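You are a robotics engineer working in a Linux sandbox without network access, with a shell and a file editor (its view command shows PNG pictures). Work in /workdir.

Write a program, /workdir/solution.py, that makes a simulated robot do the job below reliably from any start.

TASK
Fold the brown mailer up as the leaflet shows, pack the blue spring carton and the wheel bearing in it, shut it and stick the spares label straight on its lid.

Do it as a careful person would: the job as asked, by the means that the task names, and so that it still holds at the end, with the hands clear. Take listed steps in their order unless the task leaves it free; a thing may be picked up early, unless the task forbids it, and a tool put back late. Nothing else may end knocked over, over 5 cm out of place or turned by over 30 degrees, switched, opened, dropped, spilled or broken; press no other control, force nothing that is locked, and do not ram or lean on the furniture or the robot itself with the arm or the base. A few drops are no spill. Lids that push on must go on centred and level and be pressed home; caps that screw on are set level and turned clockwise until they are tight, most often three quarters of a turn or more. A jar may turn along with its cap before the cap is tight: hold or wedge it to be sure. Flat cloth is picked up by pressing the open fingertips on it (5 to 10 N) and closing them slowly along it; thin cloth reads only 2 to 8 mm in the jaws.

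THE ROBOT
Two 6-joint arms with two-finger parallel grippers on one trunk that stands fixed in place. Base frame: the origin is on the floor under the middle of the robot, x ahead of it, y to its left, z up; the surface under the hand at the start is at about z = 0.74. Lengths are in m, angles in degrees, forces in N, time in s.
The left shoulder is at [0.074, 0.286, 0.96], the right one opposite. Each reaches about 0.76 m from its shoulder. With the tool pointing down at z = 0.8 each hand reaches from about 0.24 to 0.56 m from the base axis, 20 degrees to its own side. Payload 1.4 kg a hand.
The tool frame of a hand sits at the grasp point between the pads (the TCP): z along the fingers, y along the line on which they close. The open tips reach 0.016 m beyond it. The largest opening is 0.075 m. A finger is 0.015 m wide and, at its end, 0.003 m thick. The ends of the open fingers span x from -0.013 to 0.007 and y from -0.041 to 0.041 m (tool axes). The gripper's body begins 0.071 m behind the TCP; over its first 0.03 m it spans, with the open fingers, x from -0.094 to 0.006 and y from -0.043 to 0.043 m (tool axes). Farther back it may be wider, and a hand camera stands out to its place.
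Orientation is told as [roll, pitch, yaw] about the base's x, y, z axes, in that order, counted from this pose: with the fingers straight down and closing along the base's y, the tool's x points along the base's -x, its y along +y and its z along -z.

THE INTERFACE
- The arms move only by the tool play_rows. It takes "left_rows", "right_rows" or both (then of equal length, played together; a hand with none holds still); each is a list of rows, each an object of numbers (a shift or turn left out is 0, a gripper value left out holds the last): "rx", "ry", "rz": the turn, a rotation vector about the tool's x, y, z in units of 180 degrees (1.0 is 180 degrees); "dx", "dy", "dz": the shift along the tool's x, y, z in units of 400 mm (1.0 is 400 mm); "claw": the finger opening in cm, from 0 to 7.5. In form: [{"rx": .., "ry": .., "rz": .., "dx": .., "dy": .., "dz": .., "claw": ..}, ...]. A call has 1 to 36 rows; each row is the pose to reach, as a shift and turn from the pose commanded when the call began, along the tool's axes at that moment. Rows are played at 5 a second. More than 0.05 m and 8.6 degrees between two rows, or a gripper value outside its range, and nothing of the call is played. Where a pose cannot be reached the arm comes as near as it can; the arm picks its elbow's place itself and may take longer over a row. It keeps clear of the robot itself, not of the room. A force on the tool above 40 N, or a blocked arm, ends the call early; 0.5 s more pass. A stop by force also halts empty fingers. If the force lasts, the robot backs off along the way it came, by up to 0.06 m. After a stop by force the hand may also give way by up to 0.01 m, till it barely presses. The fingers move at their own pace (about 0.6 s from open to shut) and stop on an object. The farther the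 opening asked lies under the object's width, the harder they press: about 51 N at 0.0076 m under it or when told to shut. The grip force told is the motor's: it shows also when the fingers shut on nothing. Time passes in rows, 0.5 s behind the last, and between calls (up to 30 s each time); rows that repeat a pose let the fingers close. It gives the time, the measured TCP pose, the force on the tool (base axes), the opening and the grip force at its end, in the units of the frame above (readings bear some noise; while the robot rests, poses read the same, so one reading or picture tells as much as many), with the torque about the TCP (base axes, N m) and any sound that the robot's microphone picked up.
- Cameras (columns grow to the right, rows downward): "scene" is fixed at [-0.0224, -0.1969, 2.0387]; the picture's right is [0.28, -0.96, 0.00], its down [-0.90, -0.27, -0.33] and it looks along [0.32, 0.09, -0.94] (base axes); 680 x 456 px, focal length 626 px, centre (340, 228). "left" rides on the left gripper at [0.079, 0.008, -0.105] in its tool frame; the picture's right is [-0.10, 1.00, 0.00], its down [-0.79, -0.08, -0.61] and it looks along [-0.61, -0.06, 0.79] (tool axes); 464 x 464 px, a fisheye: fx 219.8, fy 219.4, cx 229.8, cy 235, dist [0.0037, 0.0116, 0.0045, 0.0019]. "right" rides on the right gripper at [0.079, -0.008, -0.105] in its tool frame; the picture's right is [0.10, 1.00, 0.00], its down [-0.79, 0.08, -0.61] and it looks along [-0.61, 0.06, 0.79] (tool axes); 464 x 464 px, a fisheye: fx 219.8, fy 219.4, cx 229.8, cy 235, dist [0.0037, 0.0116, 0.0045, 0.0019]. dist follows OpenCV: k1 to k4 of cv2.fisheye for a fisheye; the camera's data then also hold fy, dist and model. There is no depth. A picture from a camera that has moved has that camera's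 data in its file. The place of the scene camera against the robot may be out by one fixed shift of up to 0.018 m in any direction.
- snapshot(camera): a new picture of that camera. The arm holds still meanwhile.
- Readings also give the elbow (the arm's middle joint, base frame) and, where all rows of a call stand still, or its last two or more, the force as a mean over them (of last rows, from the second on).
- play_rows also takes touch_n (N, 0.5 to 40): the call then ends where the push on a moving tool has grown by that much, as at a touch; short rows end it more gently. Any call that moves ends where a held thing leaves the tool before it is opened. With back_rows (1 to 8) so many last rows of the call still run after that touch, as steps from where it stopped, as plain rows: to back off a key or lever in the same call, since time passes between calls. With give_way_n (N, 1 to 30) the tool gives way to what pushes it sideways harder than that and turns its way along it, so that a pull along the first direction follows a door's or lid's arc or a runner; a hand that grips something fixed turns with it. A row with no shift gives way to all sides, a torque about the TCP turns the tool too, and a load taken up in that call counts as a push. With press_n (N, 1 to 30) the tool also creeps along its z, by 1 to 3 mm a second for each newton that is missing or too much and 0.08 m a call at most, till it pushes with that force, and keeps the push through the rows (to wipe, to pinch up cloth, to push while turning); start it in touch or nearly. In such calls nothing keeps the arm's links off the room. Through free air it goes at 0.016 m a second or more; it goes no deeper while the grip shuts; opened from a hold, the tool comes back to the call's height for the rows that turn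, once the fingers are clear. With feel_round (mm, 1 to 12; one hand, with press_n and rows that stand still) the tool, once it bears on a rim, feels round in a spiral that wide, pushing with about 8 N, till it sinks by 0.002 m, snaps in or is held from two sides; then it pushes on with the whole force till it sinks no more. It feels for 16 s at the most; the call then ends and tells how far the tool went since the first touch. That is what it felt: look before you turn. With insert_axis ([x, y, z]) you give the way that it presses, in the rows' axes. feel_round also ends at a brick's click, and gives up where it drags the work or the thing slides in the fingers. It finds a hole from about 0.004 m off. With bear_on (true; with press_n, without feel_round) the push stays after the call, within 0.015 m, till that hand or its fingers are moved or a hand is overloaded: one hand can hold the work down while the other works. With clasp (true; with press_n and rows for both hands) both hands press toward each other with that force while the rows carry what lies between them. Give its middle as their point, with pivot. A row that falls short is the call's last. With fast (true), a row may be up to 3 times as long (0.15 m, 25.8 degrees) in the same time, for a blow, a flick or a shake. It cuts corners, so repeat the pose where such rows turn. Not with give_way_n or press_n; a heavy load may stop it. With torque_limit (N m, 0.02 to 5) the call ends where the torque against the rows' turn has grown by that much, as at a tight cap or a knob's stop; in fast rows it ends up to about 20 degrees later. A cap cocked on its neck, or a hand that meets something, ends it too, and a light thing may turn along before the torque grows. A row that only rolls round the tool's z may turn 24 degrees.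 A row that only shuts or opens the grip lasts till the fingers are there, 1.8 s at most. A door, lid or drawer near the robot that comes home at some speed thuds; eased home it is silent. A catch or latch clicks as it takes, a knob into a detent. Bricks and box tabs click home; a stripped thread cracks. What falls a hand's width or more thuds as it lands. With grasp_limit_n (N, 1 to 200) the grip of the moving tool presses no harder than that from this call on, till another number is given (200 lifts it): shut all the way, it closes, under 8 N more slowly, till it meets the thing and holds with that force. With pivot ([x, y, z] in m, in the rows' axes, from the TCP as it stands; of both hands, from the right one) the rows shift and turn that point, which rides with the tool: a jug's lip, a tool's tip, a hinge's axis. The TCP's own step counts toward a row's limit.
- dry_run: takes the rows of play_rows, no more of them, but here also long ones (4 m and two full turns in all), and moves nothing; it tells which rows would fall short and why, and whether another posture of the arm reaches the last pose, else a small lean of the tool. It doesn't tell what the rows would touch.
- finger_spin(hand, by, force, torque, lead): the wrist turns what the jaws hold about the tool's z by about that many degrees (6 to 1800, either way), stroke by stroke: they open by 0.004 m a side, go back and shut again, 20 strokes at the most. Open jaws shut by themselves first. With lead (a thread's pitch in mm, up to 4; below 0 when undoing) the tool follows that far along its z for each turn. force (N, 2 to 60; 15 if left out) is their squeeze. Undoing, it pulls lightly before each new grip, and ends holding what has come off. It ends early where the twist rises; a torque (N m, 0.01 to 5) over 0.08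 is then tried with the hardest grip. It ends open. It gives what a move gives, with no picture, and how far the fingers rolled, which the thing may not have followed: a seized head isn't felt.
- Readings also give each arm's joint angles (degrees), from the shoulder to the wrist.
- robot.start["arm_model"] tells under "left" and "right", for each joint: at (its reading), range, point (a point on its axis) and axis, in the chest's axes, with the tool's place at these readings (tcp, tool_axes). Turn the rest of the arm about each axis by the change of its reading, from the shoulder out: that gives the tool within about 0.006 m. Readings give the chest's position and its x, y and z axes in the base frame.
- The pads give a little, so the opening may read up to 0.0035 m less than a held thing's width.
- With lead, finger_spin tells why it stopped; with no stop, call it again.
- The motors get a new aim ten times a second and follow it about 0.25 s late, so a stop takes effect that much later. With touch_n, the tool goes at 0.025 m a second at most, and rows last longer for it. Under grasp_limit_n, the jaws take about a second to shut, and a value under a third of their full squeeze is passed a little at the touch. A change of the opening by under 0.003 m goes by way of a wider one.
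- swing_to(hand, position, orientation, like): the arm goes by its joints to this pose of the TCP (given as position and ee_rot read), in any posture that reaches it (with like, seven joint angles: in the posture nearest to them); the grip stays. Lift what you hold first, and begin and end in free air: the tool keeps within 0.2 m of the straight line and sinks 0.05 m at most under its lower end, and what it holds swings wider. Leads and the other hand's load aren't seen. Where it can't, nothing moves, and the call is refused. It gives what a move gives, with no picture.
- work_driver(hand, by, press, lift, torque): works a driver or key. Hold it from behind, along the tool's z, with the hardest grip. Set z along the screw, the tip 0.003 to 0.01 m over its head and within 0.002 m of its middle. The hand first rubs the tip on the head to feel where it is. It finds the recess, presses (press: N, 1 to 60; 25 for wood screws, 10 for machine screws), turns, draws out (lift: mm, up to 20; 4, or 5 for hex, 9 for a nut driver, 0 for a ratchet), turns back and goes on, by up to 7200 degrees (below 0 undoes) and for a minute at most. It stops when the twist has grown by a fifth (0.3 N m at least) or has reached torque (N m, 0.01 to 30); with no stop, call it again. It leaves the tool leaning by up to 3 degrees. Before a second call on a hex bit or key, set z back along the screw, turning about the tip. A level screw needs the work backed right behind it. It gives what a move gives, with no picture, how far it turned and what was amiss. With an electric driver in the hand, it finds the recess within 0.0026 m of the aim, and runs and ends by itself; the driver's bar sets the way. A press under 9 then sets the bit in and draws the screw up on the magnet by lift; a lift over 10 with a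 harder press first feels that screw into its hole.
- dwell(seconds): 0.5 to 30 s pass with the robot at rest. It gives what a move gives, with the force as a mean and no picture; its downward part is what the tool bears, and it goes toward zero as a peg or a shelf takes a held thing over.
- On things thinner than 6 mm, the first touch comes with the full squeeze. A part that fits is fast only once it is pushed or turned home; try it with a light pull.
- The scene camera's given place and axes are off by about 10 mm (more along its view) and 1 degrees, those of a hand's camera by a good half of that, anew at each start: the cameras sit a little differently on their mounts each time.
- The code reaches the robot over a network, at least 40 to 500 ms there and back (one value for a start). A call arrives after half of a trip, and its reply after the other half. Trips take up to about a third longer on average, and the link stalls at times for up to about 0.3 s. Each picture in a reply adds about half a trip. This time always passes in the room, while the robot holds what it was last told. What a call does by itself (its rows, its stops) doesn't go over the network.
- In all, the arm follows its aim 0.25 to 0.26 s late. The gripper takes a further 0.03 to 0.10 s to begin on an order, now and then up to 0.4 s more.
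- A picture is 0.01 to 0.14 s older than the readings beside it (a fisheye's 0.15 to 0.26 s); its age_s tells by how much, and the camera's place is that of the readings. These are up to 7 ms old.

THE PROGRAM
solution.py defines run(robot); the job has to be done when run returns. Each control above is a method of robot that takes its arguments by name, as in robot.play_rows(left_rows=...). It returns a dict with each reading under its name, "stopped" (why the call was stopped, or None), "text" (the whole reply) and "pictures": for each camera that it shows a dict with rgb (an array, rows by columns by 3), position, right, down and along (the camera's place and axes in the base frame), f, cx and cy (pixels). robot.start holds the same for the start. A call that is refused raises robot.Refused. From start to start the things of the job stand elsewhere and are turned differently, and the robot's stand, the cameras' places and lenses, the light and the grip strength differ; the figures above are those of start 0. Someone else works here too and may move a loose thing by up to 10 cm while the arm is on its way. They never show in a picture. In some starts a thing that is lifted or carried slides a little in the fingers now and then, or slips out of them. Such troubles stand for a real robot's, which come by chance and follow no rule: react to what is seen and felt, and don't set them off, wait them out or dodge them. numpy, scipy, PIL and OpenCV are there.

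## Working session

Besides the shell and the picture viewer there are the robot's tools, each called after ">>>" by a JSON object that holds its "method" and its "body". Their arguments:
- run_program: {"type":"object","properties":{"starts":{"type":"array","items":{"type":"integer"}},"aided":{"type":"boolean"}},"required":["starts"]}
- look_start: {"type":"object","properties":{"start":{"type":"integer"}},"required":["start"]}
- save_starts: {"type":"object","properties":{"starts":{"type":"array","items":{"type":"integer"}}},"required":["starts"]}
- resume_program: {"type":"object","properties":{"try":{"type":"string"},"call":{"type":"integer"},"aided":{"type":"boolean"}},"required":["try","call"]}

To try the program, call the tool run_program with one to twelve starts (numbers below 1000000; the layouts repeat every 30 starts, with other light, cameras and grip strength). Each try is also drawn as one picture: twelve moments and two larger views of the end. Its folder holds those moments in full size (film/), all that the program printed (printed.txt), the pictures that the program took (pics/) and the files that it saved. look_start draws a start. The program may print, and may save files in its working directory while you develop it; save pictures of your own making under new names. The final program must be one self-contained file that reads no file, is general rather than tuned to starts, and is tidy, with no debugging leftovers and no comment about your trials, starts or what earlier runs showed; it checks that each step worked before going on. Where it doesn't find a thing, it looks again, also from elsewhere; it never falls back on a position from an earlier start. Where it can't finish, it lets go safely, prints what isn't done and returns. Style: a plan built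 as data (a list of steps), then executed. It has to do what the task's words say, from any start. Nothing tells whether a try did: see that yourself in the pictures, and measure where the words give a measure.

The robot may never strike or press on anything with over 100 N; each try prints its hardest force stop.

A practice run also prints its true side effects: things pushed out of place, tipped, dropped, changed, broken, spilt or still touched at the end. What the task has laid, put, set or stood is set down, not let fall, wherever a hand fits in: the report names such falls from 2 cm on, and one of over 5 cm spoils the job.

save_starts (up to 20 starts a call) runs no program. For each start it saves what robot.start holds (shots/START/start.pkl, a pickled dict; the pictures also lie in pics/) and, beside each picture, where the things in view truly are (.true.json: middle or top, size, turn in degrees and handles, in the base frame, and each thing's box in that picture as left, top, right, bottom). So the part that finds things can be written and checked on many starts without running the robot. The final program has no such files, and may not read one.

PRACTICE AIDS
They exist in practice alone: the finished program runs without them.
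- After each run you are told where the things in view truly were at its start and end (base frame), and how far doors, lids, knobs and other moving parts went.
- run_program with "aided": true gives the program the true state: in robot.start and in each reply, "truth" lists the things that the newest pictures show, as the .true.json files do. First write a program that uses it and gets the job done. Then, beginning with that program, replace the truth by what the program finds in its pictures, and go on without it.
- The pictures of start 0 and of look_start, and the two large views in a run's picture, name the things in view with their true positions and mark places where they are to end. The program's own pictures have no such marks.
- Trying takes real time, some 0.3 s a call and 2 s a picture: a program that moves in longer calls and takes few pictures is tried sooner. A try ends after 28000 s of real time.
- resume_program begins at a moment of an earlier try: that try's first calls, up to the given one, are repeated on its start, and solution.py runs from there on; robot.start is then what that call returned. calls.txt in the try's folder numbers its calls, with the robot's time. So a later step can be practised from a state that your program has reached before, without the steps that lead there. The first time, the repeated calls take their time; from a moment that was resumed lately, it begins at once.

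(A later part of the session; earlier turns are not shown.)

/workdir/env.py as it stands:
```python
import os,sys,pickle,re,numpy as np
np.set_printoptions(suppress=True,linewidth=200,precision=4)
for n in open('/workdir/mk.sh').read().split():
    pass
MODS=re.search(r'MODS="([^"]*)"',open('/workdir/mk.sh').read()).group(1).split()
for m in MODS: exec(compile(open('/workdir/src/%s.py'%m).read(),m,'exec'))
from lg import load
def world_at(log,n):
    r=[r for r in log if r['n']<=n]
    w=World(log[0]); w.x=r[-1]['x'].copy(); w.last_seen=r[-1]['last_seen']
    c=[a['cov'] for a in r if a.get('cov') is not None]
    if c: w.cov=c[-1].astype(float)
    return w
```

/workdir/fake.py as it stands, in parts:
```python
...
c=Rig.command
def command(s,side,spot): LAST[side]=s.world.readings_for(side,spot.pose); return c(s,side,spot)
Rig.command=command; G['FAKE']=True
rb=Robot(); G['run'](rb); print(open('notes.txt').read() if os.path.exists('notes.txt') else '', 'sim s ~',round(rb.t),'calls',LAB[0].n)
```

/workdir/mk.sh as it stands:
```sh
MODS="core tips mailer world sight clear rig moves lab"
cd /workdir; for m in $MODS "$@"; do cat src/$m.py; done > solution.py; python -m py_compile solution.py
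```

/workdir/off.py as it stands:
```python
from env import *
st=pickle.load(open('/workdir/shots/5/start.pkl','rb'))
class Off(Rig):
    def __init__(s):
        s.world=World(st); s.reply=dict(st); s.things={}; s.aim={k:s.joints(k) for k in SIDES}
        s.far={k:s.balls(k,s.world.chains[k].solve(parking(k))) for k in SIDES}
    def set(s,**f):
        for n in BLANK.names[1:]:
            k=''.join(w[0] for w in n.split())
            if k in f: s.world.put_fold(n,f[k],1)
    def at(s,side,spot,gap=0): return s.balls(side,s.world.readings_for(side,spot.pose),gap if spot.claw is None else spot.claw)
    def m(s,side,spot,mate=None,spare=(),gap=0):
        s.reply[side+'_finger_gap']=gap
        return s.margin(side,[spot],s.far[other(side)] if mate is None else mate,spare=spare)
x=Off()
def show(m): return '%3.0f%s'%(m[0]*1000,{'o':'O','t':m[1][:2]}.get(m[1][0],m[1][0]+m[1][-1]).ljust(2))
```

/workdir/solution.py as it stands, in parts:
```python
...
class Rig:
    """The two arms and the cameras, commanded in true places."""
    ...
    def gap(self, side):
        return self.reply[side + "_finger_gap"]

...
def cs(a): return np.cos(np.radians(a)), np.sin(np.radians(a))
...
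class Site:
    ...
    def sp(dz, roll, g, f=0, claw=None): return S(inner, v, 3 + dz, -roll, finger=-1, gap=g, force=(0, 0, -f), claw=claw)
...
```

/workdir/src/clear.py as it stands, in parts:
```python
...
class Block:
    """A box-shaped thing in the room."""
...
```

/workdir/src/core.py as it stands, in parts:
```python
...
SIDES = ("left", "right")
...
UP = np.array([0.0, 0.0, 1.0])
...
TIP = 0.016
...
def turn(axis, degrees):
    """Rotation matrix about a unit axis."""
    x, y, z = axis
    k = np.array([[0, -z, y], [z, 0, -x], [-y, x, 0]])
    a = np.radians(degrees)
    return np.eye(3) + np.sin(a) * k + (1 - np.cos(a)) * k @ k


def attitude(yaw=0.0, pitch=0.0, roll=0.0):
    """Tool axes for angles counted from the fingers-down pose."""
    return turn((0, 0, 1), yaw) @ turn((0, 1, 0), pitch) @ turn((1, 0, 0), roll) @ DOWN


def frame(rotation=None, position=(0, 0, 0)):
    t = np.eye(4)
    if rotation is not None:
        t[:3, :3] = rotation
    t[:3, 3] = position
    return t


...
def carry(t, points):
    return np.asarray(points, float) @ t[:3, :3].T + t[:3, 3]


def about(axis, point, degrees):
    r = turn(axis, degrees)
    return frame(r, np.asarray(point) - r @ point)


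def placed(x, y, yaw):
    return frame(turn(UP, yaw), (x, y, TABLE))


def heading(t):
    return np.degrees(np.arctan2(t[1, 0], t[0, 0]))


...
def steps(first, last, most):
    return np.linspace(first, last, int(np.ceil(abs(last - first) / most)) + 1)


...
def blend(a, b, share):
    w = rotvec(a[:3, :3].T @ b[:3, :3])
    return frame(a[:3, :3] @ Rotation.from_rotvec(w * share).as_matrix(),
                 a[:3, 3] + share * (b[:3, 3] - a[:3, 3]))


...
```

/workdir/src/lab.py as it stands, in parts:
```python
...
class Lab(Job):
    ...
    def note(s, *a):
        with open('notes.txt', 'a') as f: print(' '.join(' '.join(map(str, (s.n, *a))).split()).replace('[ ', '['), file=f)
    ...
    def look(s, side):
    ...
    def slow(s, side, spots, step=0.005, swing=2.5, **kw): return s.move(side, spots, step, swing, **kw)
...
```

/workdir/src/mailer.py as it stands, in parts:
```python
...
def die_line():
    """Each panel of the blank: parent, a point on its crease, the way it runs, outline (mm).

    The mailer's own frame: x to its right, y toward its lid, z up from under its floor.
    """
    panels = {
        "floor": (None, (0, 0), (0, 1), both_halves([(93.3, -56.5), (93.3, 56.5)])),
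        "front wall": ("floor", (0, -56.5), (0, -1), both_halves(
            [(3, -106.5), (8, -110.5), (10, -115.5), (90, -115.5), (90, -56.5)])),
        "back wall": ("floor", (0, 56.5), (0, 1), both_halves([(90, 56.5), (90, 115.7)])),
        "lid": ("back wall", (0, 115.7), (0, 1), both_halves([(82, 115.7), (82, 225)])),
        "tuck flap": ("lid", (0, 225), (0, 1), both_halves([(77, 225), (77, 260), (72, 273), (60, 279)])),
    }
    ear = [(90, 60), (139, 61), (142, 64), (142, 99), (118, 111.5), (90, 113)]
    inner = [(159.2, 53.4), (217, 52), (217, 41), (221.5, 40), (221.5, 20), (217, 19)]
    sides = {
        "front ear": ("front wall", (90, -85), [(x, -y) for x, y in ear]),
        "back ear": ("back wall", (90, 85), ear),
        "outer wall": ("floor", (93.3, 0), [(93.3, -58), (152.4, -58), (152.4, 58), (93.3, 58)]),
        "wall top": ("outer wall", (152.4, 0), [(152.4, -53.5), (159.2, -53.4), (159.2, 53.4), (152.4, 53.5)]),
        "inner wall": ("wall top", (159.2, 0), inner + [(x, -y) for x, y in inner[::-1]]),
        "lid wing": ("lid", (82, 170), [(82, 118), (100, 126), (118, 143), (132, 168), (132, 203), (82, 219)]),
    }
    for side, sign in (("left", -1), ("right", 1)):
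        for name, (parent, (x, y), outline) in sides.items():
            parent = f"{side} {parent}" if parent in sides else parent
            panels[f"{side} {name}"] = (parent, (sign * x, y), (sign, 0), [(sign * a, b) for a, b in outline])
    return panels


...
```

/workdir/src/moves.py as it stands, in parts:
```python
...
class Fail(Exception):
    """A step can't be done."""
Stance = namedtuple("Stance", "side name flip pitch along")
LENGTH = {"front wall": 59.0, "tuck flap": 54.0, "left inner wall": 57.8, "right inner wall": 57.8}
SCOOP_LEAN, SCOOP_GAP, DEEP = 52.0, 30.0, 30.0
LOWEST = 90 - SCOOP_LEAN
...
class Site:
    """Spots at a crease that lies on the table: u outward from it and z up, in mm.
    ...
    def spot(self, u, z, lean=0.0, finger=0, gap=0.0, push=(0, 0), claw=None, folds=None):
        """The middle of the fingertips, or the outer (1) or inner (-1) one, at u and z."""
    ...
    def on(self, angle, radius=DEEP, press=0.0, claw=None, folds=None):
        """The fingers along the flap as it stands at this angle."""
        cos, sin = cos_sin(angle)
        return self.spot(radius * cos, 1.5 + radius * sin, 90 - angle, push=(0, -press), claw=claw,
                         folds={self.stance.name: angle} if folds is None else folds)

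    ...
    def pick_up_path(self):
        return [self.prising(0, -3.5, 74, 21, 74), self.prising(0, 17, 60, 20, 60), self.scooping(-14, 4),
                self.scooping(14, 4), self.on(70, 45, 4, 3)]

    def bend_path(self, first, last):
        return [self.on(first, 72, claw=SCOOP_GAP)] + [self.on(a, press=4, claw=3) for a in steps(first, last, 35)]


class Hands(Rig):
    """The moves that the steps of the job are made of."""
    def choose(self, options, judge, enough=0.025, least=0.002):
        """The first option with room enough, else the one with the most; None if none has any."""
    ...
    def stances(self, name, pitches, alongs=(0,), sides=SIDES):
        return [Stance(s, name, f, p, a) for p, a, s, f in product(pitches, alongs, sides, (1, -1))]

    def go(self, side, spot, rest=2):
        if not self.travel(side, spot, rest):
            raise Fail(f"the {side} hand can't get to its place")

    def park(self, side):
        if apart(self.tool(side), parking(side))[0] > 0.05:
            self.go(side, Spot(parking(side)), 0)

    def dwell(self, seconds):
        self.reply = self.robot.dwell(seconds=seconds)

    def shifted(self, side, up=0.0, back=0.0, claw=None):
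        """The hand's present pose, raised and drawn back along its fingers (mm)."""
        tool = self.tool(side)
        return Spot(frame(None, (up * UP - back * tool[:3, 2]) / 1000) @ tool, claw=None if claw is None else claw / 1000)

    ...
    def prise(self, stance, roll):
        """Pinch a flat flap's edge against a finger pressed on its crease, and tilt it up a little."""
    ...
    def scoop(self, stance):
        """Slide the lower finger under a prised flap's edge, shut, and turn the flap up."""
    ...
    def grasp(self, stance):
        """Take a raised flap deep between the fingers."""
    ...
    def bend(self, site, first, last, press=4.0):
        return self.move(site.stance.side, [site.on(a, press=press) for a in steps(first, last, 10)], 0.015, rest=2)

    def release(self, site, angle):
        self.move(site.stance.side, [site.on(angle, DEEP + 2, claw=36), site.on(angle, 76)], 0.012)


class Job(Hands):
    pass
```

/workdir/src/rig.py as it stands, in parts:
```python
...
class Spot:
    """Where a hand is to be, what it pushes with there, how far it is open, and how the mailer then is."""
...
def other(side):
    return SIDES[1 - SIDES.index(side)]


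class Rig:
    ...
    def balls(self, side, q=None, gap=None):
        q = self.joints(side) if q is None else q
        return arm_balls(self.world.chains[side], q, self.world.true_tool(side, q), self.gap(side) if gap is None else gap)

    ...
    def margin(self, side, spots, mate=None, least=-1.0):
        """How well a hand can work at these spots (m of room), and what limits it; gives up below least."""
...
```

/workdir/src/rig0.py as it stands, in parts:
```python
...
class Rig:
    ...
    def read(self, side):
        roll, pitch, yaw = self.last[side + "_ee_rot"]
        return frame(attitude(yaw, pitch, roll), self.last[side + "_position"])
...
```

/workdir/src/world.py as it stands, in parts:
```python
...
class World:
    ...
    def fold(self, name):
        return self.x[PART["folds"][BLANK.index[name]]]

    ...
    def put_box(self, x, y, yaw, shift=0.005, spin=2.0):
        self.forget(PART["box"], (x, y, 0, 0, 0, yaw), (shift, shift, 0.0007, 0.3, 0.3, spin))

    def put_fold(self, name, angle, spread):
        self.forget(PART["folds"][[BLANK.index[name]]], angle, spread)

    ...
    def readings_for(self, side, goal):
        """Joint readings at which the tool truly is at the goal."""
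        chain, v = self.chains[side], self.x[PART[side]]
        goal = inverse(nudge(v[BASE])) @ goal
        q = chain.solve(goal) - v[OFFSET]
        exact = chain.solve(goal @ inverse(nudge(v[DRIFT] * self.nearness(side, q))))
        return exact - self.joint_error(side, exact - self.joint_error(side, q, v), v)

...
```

```bash
cd /workdir && python - <<'E'
s=open('src/moves.py').read()
s=s.replace('''

class Job(Hands):
    pass
''','''
    def take(self, name, grip):
        """Lift a loose thing with the left hand; grip is the hand's pose in the thing's frame."""
        thing, width = self.things.pop(name), ITEMS[name][1]
        self.go("left", Spot(frame(None, 0.05 * UP) @ thing.pose @ grip, claw=0.074))
        self.move("left", [Spot(thing.pose @ grip)], 0.008, rest=2)
        self.move("left", [Spot(thing.pose @ grip, claw=0)], rest=5, grasp_limit_n=25)
        self.move("left", [self.shifted("left", 60)], 0.02)
        return abs(self.gap("left") - width) < 0.006

    def put(self, name, grip, pose, height=0.05):
        self.go("left", Spot(frame(None, height * UP) @ pose @ grip))
        self.move("left", [Spot(pose @ grip, force=(0, 0, -2))], 0.006, rest=2)
        self.move("left", [Spot(pose @ grip, claw=ITEMS[name][1] + 0.01)], rest=2)
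        self.move("left", [self.shifted("left", 1000 * height)], 0.015)
        self.things[name] = Block(name, pose, ITEMS[name])


ITEMS = {"carton": (0.085, 0.045, 0.019), "bearing": (0.047, 0.047, 0.017)}


def grip_on(name, yaw, pitch):
    axes = attitude(yaw, pitch)
    return frame(axes, (0.0035 - ITEMS[name][2] / 2) * UP - axes @ (0.004, 0, TIP) + axes[:, 0] * (1, 1, 0) * 0.004)


class Job(Hands):
    def pick_up(self, name, sides=SIDES):
        along = (35, -35) if name == "front wall" else (0,)
        stance = self.choose(self.stances(name, (-15, -25, -5), along, sides),
                             lambda s, least: self.margin(s.side, self.site(s).pick_up_path(), None, least))
        if stance is None:
            raise Fail(f"no hand can get at the {name}")
        self.park(other(stance.side))
        for attempt in range(6):
            if self.world.fold(name) > 20:
                return stance
            if self.world.fold(name) < 7.5:
                self.prise(stance, 17 + 2 * attempt)
            else:
                self.scoop(stance)
            self.look(stance.side)
        raise Fail(f"the {name} stays flat")

    def drag(self, stance, poses):
        site, angle = self.grasp(stance)
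        spots = [Site(frame(None, 0.003 * UP) @ p, stance).on(80) for p in (site.box, *poses)]
        self.move(stance.side, spots + [Site(poses[-1], stance).on(max(angle, 45))], 0.015, 5)
        self.world.put_box(*poses[-1][:2, 3], heading(poses[-1]), 0.008, 3)
        self.release(Site(poses[-1], stance), max(angle, 45))

    def raise_front(self):
        name = "front wall"
        stance = self.choose(self.stances(name, (-25, -15, -32), (0, 30, -30)),
                             lambda s, least: self.margin(s.side, self.site(s).bend_path(LOWEST, 148), None, least), 0.018)
        self.park(other(stance.side))
        site, angle = self.grasp(stance)
        self.bend(site, angle, 148)
        self.dwell(30)
        self.bend(site, 148, 88, 1)
        self.release(site, 88)
''')
open('src/moves.py','w').write(s)
E
cat > src/x11.py <<'E'
FAKE=False
def away(x,name,xy):
    t=x.things[name]; opts=[(y,p,y2) for p in (-15,-28) for y in ((0,180) if name=='carton' else range(0,360,45)) for y2 in (20,60)]
    def goal(o): return frame(turn(UP,o[2]-o[0]),(*xy,t.pose[2,3]))
    del x.things[name]
    o=x.choose(opts,lambda o,l:x.margin(L,[Spot(P@grip_on(name,*o[:2]),claw=.074) for P in (t.pose,goal(o))],None,l)); x.things[name]=t
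    x.held.add(name); g=grip_on(name,*o[:2]); x.note(x.take(name,g)); x.put(name,g,goal(o)); x.held.clear()
def arc(box,st,th,lag,push=(0,0)):
    S=Site(box,st._replace(name='back wall')); psi=th+lag; c,s=cs(th); a,b=cs(psi)
    return S.spot(168.5*c+30*a,1.5+168.5*s+30*b,90-psi,push=push,folds={'back wall':th,'tuck flap':lag})
def back(x):
    lag=lambda th:float(np.interp(th,(0,40,100,148),(38,20,5,0)))
    box=x.world.box()
    st=x.choose(x.stances('tuck flap',(-30,-38,-22),(0,-30,30),[L]),lambda s,l:x.margin(L,[arc(box,s,t,lag(t)) for t in (0,30,60,90,120,148)],None,l),.018)
    site,ang=x.grasp(st); box=site.box; x.bend(site,ang,38,1)
    def hold(o,z,f=0):
        S=Site(box,Stance(R,'back wall',1,o[0],0)); sp=S.spot(-60,z,-o[1],push=(0,-f),claw=0); c=carry(sp.pose,sp.point)
        sp.pose=about(UP,c,o[2])@sp.pose; return sp
    mate=x.balls(L,x.world.readings_for(L,arc(box,st,100,5).pose),0)
    o=x.choose(product((0,-15),(22,),(0,30,-30)),lambda o,l:x.margin(R,[hold(o,3,9)],mate,l),.018)
    x.go(R,hold(o,70)); x.look(R); x.move(R,[hold(o,14)],.015); x.look(R); x.slow(R,[hold(o,3),hold(o,3,9)],tag='hold')
    pull=lambda t,f=1.5,n=1.5:(f*cs(t)[0]-n*cs(t)[1],f*cs(t)[1]+n*cs(t)[0])
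    for a,b in ((0,30),(30,60),(60,85),(85,102)):
        x.move(L,[arc(box,st,t,lag(t),pull(t)) for t in steps(a,b,6)],.015,tag='arc%d'%b)
    x.move(L,[arc(box,st,102,lag(102),(-1.5,-4))],.01,tag='press')
    x.move(R,[hold(o,3),hold(o,75)],.02,rest=0); x.park(R)
    for a,b,p in ((102,118,(-1.5,-4)),(118,134,(-.5,-3)),(134,148,(0,-2))):
        x.move(L,[arc(box,st,t,lag(t),p) for t in steps(a,b,6)],.015,tag='arc%d'%b)
    x.look('scene'); x.dwell(30)
    x.move(L,[arc(box,st,t,np.interp(t,(88,148),(20,0)),(0,-1.5)) for t in steps(148,88,6)],.02,tag='back')
    x.move(L,[x.shifted(L,0,0,36),x.shifted(L,0,45)],.012,tag='free')
def job(x):
    x.park(R)
    away(x,'bearing',(.30,.60)); away(x,'carton',(.31,.50))
    st=x.pick_up('tuck flap')
    b=x.world.box(); A=placed(.41,.13,-25); x.drag(st,[blend(b,A,s) for s in (.25,.5,.75,1)])
    if FAKE: x.world.put_box(.41,.13,-25)
    x.pick_up('front wall'); x.raise_front()
    back(x); x.park(L)
E
python - <<'E'
s=open('/workdir/fake.py').read()
s=s.replace("Rig.command=command;","""def post(cls,name,f):
    o=getattr(cls,name)
    def g(s,*a,**k): r=o(s,*a,**k); f(s,*a); return r
    setattr(cls,name,g)
post(Hands,'prise',lambda s,st,r:s.world.put_fold(st.name,9,1))
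post(Hands,'scoop',lambda s,st:s.world.put_fold(st.name,30,1))
mv=Rig.move
def move(s,side,spots,*a,**k):
    r=mv(s,side,spots,*a,**k)
    for n,v in spots[-1].folds.items(): s.world.put_fold(n,v,1)
    return r
Rig.move=move; Hands.holds_card=lambda s,k:True
Rig.command=command;""").replace("def command(s,side,spot): LAST[side]=s.world.readings_for(side,spot.pose); return c(s,side,spot)","def command(s,side,spot,q=None):\n    if q is None: LAST[side]=s.world.readings_for(side,spot.pose)\n    return c(s,side,spot,q)")
open('/workdir/fake.py','w').write(s)
E
sh mk.sh x11; time python fake.py 5
```

```text
1 chose away (0, -15, 60) 62 trunk
5 False
9 chose away (180, -15, 60) 46 bearing
13 False
17 chose pick_up ('left', 'tuck flap', 1, -5, 0) 36 softness
32 TIGHT l -36 joint 4 drag
32 FAIL reach
 sim s ~ 77 calls 32
real	0m1.700s
user	0m1.769s
sys	0m0.064s
```

```bash
cd /workdir && python - <<'E'
s=open('src/x11.py').read()
s=s.replace("x.drag(st,[blend(b,A,s) for s in (.25,.5,.75,1)])","P=[blend(b,A,s) for s in (.25,.5,.75,1)]\n    x.drag(x.choose(x.stances('tuck flap',(-25,-15,-35),(0,),[L]),lambda s,l:x.margin(L,[Site(p,s).on(a) for p in (b,*P) for a in (45,80)],None,l)),P)")
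open('src/x11.py','w').write(s)
E
sh mk.sh x11; time python fake.py 5
```

```text
1 chose away (0, -15, 60) 62 trunk
5 False
9 chose away (180, -15, 60) 46 bearing
13 False
17 chose pick_up ('left', 'tuck flap', 1, -5, 0) 36 softness
29 chose job ('left', 'tuck flap', 1, -25, 0) 5 joint 4
33 TIGHT l -19 joint 4 release
33 FAIL reach
 sim s ~ 85 calls 33
real	0m1.963s
user	0m2.137s
sys	0m0.032s
```

```bash
cd /workdir && python - <<'E'
s=open('src/x11.py').read()
s=s.replace("(-25,-15,-35),(0,),[L]),lambda s,l:x.margin(L,[Site(p,s).on(a) for p in (b,*P) for a in (45,80)]","(-25,-15,-35,-42),(0,),[L]),lambda s,l:x.margin(L,[Site(p,s).on(*a) for p in (b,*P) for a in ((38,76),(80,30))]").replace("placed(.41,.13,-25)","placed(.40,.14,-20)").replace("put_box(.41,.13,-25)","put_box(.40,.14,-20)").replace("(-30,-38,-22),(0,-30,30)","(-30,-38,-22,-44),(0,-30,30)")
open('src/x11.py','w').write(s)
E
sh mk.sh x11; time python fake.py 5
```

```text
Traceback (most recent call last):
  File "/workdir/fake.py", line 50, in <module>
    rb=Robot(); G['run'](rb); print(open('notes.txt').read() if os.path.exists('notes.txt') else '', 'sim s ~',round(rb.t),'calls',LAB[0].n)
                ~~~~~~~~^^^^
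  File "solution", line 1164, in run
  File "solution", line 1206, in job
  File "solution", line 1187, in back
  File "solution", line 1183, in hold
TypeError: 'NoneType' object is not subscriptable

real	0m3.467s
user	0m3.650s
sys	0m0.020s
```

```bash
cd /workdir && cat v/fake_start5/notes.txt; cat > t_b.py <<'E'
from off import *
exec(open('src/x11.py').read())
box=placed(.40,.14,-20); x.world.put_box(.40,.14,-20); x.set(fw=88)
lag=lambda th:float(np.interp(th,(0,40,100,148),(38,20,5,0)))
for p in (-30,-38,-44):
  st=Stance(L,'tuck flap',1,p,0)
  print(p,[show(x.margin(L,[arc(box,st,t,lag(t))])) for t in (0,30,60,90,120,148)])
st=Stance(L,'tuck flap',1,-38,0)
def hold(o,z,f=0):
    S=Site(box,Stance(R,'back wall',1,o[0],0)); sp=S.spot(-60,z,-o[1],push=(0,-f),claw=0); c=carry(sp.pose,sp.point)
    sp.pose=about(UP,c,o[2])@sp.pose; return sp
mate=x.balls(L,x.world.readings_for(L,arc(box,st,100,5).pose),0)
for o in product((0,-15,10),(15,25,32),(0,30,60)): print(o,show(x.margin(R,[hold(o,3,9)],mate)),end=' | ')
E
python t_b.py
```

```text
1 chose away (0, -15, 60) 62 trunk
5 False
9 chose away (180, -15, 60) 46 bearing
13 False
17 chose pick_up ('left', 'tuck flap', 1, -5, 0) 36 softness
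29 chose job ('left', 'tuck flap', 1, -35, 0) 14 joint 3
34 chose pick_up ('left', 'front wall', -1, -15, -35) 13 trunk
46 chose raise_front ('left', 'front wall', -1, -25, 0) 25 back wall
53 chose back ('left', 'tuck flap', 1, -30, 0) 33 joint 4
57 chose back None 2 none
-30 [' 33j4', ' 64tu', ' 64tu', ' 64tu', ' 64tu', ' 33j5']
-38 [' 35j5', ' 58j5', ' 59tu', ' 59tu', ' 59tu', ' 25j5']
-44 [' 29j5', ' 52j5', ' 54tu', ' 54tu', ' 54tu', ' 21j5']
(0, 15, 0)  -9O  | (0, 15, 30)  -5O  | (0, 15, 60) -17O  | (0, 25, 0)  15O  | (0, 25, 30)  11fl | (0, 25, 60)  -0j3 | (0, 32, 0)  18fl | (0, 32, 30)   3fl | (0, 32, 60)  -0j3 | (-15, 15, 0) -35O  | (-15, 15, 30) -26O  | (-15, 15, 60) -18O  | (-15, 25, 0)  -5O  | (-15, 25, 30)   6O  | (-15, 25, 60)   6O  | (-15, 32, 0)  14O  | (-15, 32, 30)  14fl | (-15, 32, 60)   1fl | (10, 15, 0)  13rr | (10, 15, 30)  -0j3 | (10, 15, 60) -13O  | (10, 25, 0)  13rr | (10, 25, 30)  -1fl | (10, 25, 60)  -0j3 | (10, 32, 0)   5rr | (10, 32, 30)  -0j3 | (10, 32, 60)  -0j3 | 
```

```bash
cd /workdir && sed -i 's/product((0,-15),(22,),(0,30,-30))/product((0,-8),(25,29),(0,15,-15))/' src/x11.py && sh mk.sh x11; python fake.py 5
```

```text
1 chose away (0, -15, 60) 62 trunk
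5 False
9 chose away (180, -15, 60) 46 bearing
13 False
17 chose pick_up ('left', 'tuck flap', 1, -5, 0) 36 softness
29 chose job ('left', 'tuck flap', 1, -35, 0) 14 joint 3
34 chose pick_up ('left', 'front wall', -1, -15, -35) 13 trunk
46 chose raise_front ('left', 'front wall', -1, -25, 0) 25 back wall
53 chose back ('left', 'tuck flap', 1, -30, 0) 33 joint 4
57 chose back (0, 29, 0) 20 front wall
65 TIGHT r -34 other arm back
 sim s ~ 192 calls 74
```

```bash
cd /workdir && sed -i 's/x.move(R,\[hold(o,3),hold(o,75)\],.02,rest=0)/x.move(R,[hold(o,3),x.shifted(R,5,40),x.shifted(R,-5,115)],.02,rest=0)/' src/x11.py && sh mk.sh x11; python fake.py 5 | tail -3
```

```text
57 chose back (0, 29, 0) 20 front wall
65 TIGHT r -6 other arm back
 sim s ~ 192 calls 74
```

>>> {"method": "run_program", "body": {"starts": [5], "aided": true}}

```text
start 5: the program ran to its end; ended at 337 s after 115 calls; force stops 0; side effects: none; picture: runs/019_start5/film.png
truly, at the start (base frame, m): brown mailer middle [0.385, 0.005, 0.741], turned 9.0 degrees; blue spring carton middle [0.534, 0.252, 0.749], turned 119.0 degrees; brown mailer inside top [0.384, 0.008, 0.743], turned 9.0 degrees; wheel bearing middle [0.501, 0.423, 0.748], turned -44.0 degrees; spares label middle [0.414, -0.232, 0.815], turned -107.0 degrees; brown mailer left front ear middle [0.285, -0.097, 0.741], turned to -0.0 degrees (shut 90.0, open 0.0); brown mailer left outer wall middle [0.263, -0.015, 0.741], turned to -0.0 degrees (shut 90.0, open 0.0); brown mailer left wall top middle [0.231, -0.02, 0.741], turned to -0.0 degrees (shut 90.0, open 0.0); brown mailer left inner wall middle [0.199, -0.025, 0.741], turned to -0.0 degrees (shut 90.0, open 0.0); brown mailer front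 wall middle [0.398, -0.08, 0.741], turned to 0.0 degrees (shut 90.0, open 0.0); brown mailer left back ear middle [0.258, 0.07, 0.741], turned to 0.0 degrees (shut 90.0, open 0.0); label feeder middle [0.45, -0.243, 0.777], turned -107.0 degrees; brown mailer back wall middle [0.371, 0.09, 0.741], turned to -0.0 degrees (shut 90.0, open 0.0); brown mailer tuck flap middle [0.345, 0.253, 0.741], turned to -0.0 degrees (shut 90.0, open 0.0); brown mailer right front ear middle [0.511, -0.061, 0.741], turned to -0.0 degrees (shut 90.0, open 0.0); brown mailer left lid wing middle [0.255, 0.157, 0.741], turned to 0.0 degrees (shut 90.0, open 0.0)
truly, at the end (base frame, m): brown mailer middle [0.397, 0.138, 0.741], turned -20.0 degrees; blue spring carton middle [0.313, 0.497, 0.749], turned -120.0 degrees; brown mailer inside top [0.399, 0.141, 0.743], turned -20.0 degrees; wheel bearing middle [0.56, 0.423, 0.748], turned -49.0 degrees; spares label middle [0.414, -0.232, 0.815], turned -107.0 degrees; brown mailer left lid wing middle [0.325, 0.242, 0.855], turned to 0.3 degrees (shut 90.0, open 0.0); brown mailer tuck flap middle [0.423, 0.207, 0.934], turned to 21.2 degrees (shut 90.0, open 0.0); brown mailer lid middle [0.423, 0.206, 0.854], turned to 1.4 degrees (shut 90.0, open 0.0); label feeder middle [0.45, -0.243, 0.777], turned -107.0 degrees; brown mailer left back ear middle [0.311, 0.235, 0.769], turned to -1.3 degrees (shut 90.0, open 0.0); brown mailer back wall middle [0.419, 0.195, 0.771], turned to 80.9 degrees (shut 90.0, open 0.0); brown mailer left inner wall middle [0.221, 0.202, 0.742], turned to 0.0 degrees (shut 90.0, open 0.0); brown mailer left wall top middle [0.251, 0.191, 0.742], turned to 0.0 degrees (shut 90.0, open 0.0); brown mailer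 left outer wall middle [0.282, 0.18, 0.742], turned to 0.0 degrees (shut 90.0, open 0.0); brown mailer right lid wing middle [0.52, 0.171, 0.855], turned to 0.3 degrees (shut 90.0, open 0.0); brown mailer left front ear middle [0.267, 0.115, 0.768], turned to -8.4 degrees (shut 90.0, open 0.0)
truly, parts that move: brown mailer left front ear turns from 90 (shut) to 0 (open) degrees: -0 at the start, -19.9 to 0.2 on the way, -8.4 at the end; brown mailer left outer wall turns from 90 (shut) to 0 (open) degrees: -0 at the start, -0 to 0.4 on the way, 0 at the end; brown mailer left wall top turns from 90 (shut) to 0 (open) degrees: -0 at the start, -0.1 to -0 on the way, 0 at the end; brown mailer left inner wall turns from 90 (shut) to 0 (open) degrees: -0 at the start, -0 to -0 on the way, 0 at the end; brown mailer front wall turns from 90 (shut) to 0 (open) degrees: 0 at the start, 0 to 145.1 on the way, 78.3 at the end; brown mailer left back ear turns from 90 (shut) to 0 (open) degrees: 0 at the start, -5.6 to 0.4 on the way, -1.3 at the end; brown mailer back wall turns from 90 (shut) to 0 (open) degrees: -0 at the start, -0.1 to 138.4 on the way, 80.9 at the end; brown mailer tuck flap turns from 90 (shut) to 0 (open) degrees: -0 at the start, -1 to 70.5 on the way, 21.2 at the end
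```

```bash
cd /workdir; cat runs/019_start5/notes.txt | cut -c1-110
```

```text
1 chose away (0, -15, 60) 62 trunk
3 take L[179 400 6]g75/0F[-1 0 1] box 385 5 9
4 take L[178 399 2]g0/29F[1 0 0]
5 take L[176 399 58]g0/28F[0 -1 0]
5 False
7 put L[3 594 2]g0/29F[-2 -1 3]
8 put L[6 596 4]g57/0F[-1 0 0]
9 put L[4 594 49]g57/0F[-1 -1 0]
9 chose away (180, -15, 60) 46 bearing
11 take L[185 225 7]g74/0F[1 0 0]
12 take L[185 225 5]g45/22F[1 0 0]
13 take L[181 227 56]g45/22F[0 -1 -2]
13 True
15 put L[-1 495 5]g45/22F[-1 0 4]
16 put L[0 496 2]g55/0F[-1 0 0]
17 put L[-1 494 51]g55/0F[0 1 -2]
17 chose pick_up ('left', 'tuck flap', 1, -5, 0) 36 softness
19 look l 112 164 [2 3 -1]
20 prise L[-1 251 -1]g74/0F[1 -1 20]
21 prise L[-1 247 -1]g67/14F[0 0 19] box 384 7 9
22 prise L[-1 244 5]g66/14F[0 2 20] tf=14
23 prise L[-1 243 10]g60/9F[3 2 16] tf=25
24 prise L[-2 239 45]g74/0F[-1 1 0] tf=7
25 look l 103 155 [1 1 1]
27 look l 96 170 [-1 -2 0]
28 prise L[-2 251 -1]g74/0F[1 -2 19]
29 prise L[-2 248 0]g65/14F[0 -1 19]
30 prise L[-3 244 6]g64/14F[1 2 21] tf=20
31 prise L[-2 244 12]g57/7F[2 0 14] tf=34
32 prise L[-5 238 49]g74/0F[1 -2 -2] tf=12
33 look l 103 152 [2 1 0]
35 look l 192 231 [2 0 0]
36 scoop L[0 278 17]g32/0F[2 3 -2]
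37 look l 179 221 [0 0 0]
38 scoop L[-5 258 17]g31/0F[0 1 0] box 384 4 9
39 scoop L[-4 262 31]g2/50F[1 -1 0] l=3 tf=32 box 386 2 9
40 scoop L[-3 240 40]g2/50F[2 -1 2] l=0 tf=70 box 385 6 10
41 scoop L[-3 282 50]g36/0F[0 -1 0] tf=34
42 look l 203 241 [0 -1 0]
42 chose job ('left', 'tuck flap', 1, -35, 0) 9 joint 3
44 look l 109 139 [0 0 1]
45 grasp L[0 250 21]g30/0F[0 1 1]
46 grasp L[-1 249 21]g2/50F[0 1 1] tf=38
47 drag L[-1 250 25]g2/50F[1 -1 0] tf=45 box 396 135 -21
48 release L[-1 283 56]g36/0F[-1 -2 0] tf=40
48 chose pick_up ('left', 'front wall', -1, -25, 35) 7 softness
50 look l 109 126 [-1 -1 -2]
51 prise L[29 -91 0]g74/0F[-1 2 22]
52 prise L[28 -86 -1]g63/14F[-1 1 22] box 395 132 -21
53 prise L[27 -82 5]g62/14F[-1 -2 22] fw=12
54 prise L[27 -83 10]g56/4F[2 -2 15] fw=21
55 prise L[15 -78 44]g74/0F[1 0 0] fw=4
56 look l 106 135 [-1 -3 0]
58 look l 108 129 [0 1 -1]
59 prise L[30 -87 -1]g73/0F[-2 3 21]
60 prise L[29 -87 -1]g66/13F[0 0 21]
61 prise L[29 -84 5]g63/13F[0 -1 20] fw=16
62 prise L[29 -83 11]g58/12F[-1 -2 22] fw=27
63 prise L[17 -79 46]g73/0F[2 0 0] fw=6
64 look l 108 134 [0 -1 0]
66 look l 109 129 [0 1 0]
67 prise L[30 -87 -1]g73/0F[0 2 21]
68 prise L[29 -87 -1]g66/12F[1 0 20]
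69 prise L[27 -85 4]g61/13F[2 -2 22] fw=17
70 prise L[30 -84 12]g54/15F[2 -4 14] fw=30
71 prise L[17 -76 48]g74/0F[1 0 -1] fw=8
72 look l 106 134 [0 0 0]
74 look l 113 144 [-1 1 -1]
75 scoop L[33 -116 17]g30/0F[0 0 1]
76 look l 112 140 [0 0 -1]
77 scoop L[33 -96 16]g30/0F[1 -1 0] box 397 140 -21
78 scoop L[33 -102 31]g2/50F[-1 1 0] fw=28 bw=2 box 399 145 -21 tilt2
79 scoop L[32 -79 47]g2/50F[-2 0 5] fw=64 bw=0
80 scoop L[37 -121 56]g36/0F[-1 0 0] fw=31 box 399 143 -21
81 look l 115 136 [0 0 0]
81 chose raise_front ('left', 'front wall', -1, -25, 0) 25 back wall
83 look l 113 146 [0 -1 0]
84 grasp L[-2 -79 18]g30/0F[1 -1 0]
85 grasp L[-3 -78 19]g2/50F[0 -1 0] fw=37
86 bend L[-4 -32 24]g3/50F[-3 -1 9] fw=142 bw=3 lfe=-9 rfe=-9 box 405 143 -20 tilt3
87 dwell fw=145 bw=0 lfe=-20 rfe=-20
88 bend L[-3 -58 31]g2/50F[-2 1 1] fw=88 lfe=-8 rfe=-8 box 400 144 -21
89 release L[-2 -60 74]g36/0F[-1 1 -2]
89 chose back ('left', 'tuck flap', 1, -38, 0) 22 bearing
91 look l 104 131 [1 -1 2]
92 grasp L[-4 247 17]g30/0F[1 2 0]
93 grasp L[-3 246 18]g2/50F[1 2 0]
94 bend L[-5 247 18]g2/50F[-1 -3 1] box 402 147 -21
94 chose back (0, 29, 0) 19 front wall
96 look r 150 239 [15 -14 -11]
97 back R[-1 -5 17]g0/39F[0 -1 0]
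98 look r 142 232 [1 1 1]
99 hold R[-2 -10 -1]g0/38F[-1 -1 8] fw=81
100 arc30 L[-1 219 105]g2/50F[0 2 -3] bw=22 l=9 tf=24
101 arc60 L[-1 148 174]g2/50F[1 1 -2] bw=53 tf=14
102 arc85 L[-1 69 198]g2/50F[-1 3 -4] bw=80 l=7 tf=7
103 arc102 L[-3 13 193]g2/50F[0 3 -2] bw=97 tf=4
104 press L[-3 13 190]g2/50F[2 1 3]
104 TIGHT r -6 other arm back
105 !! right hand row 8 (row 8: the arm would meet the other arm; short by 0.009 m and 0
105 back R[-5 -33 43]g0/39F[0 2 -1] fw=78
107 arc118 L[-3 -40 170]g2/50F[-2 1 1] bw=116 l=6 tf=-1 box 399 142 -21
108 arc134 L[-1 -80 140]g2/50F[-1 1 1] bw=132
109 arc148 L[-3 -104 111]g2/50F[-2 1 3] bw=137 l=13 tf=0 lbe=-3 box 402 140 -21
111 dwell bw=138 l=11 lbe=-6
112 back L[-2 60 195]g2/50F[-1 -1 2] bw=85 l=2 tf=21 lbe=-1 box 398 138 -20
113 free L[-30 50 227]g36/0F[0 1 -1] bw=81
```

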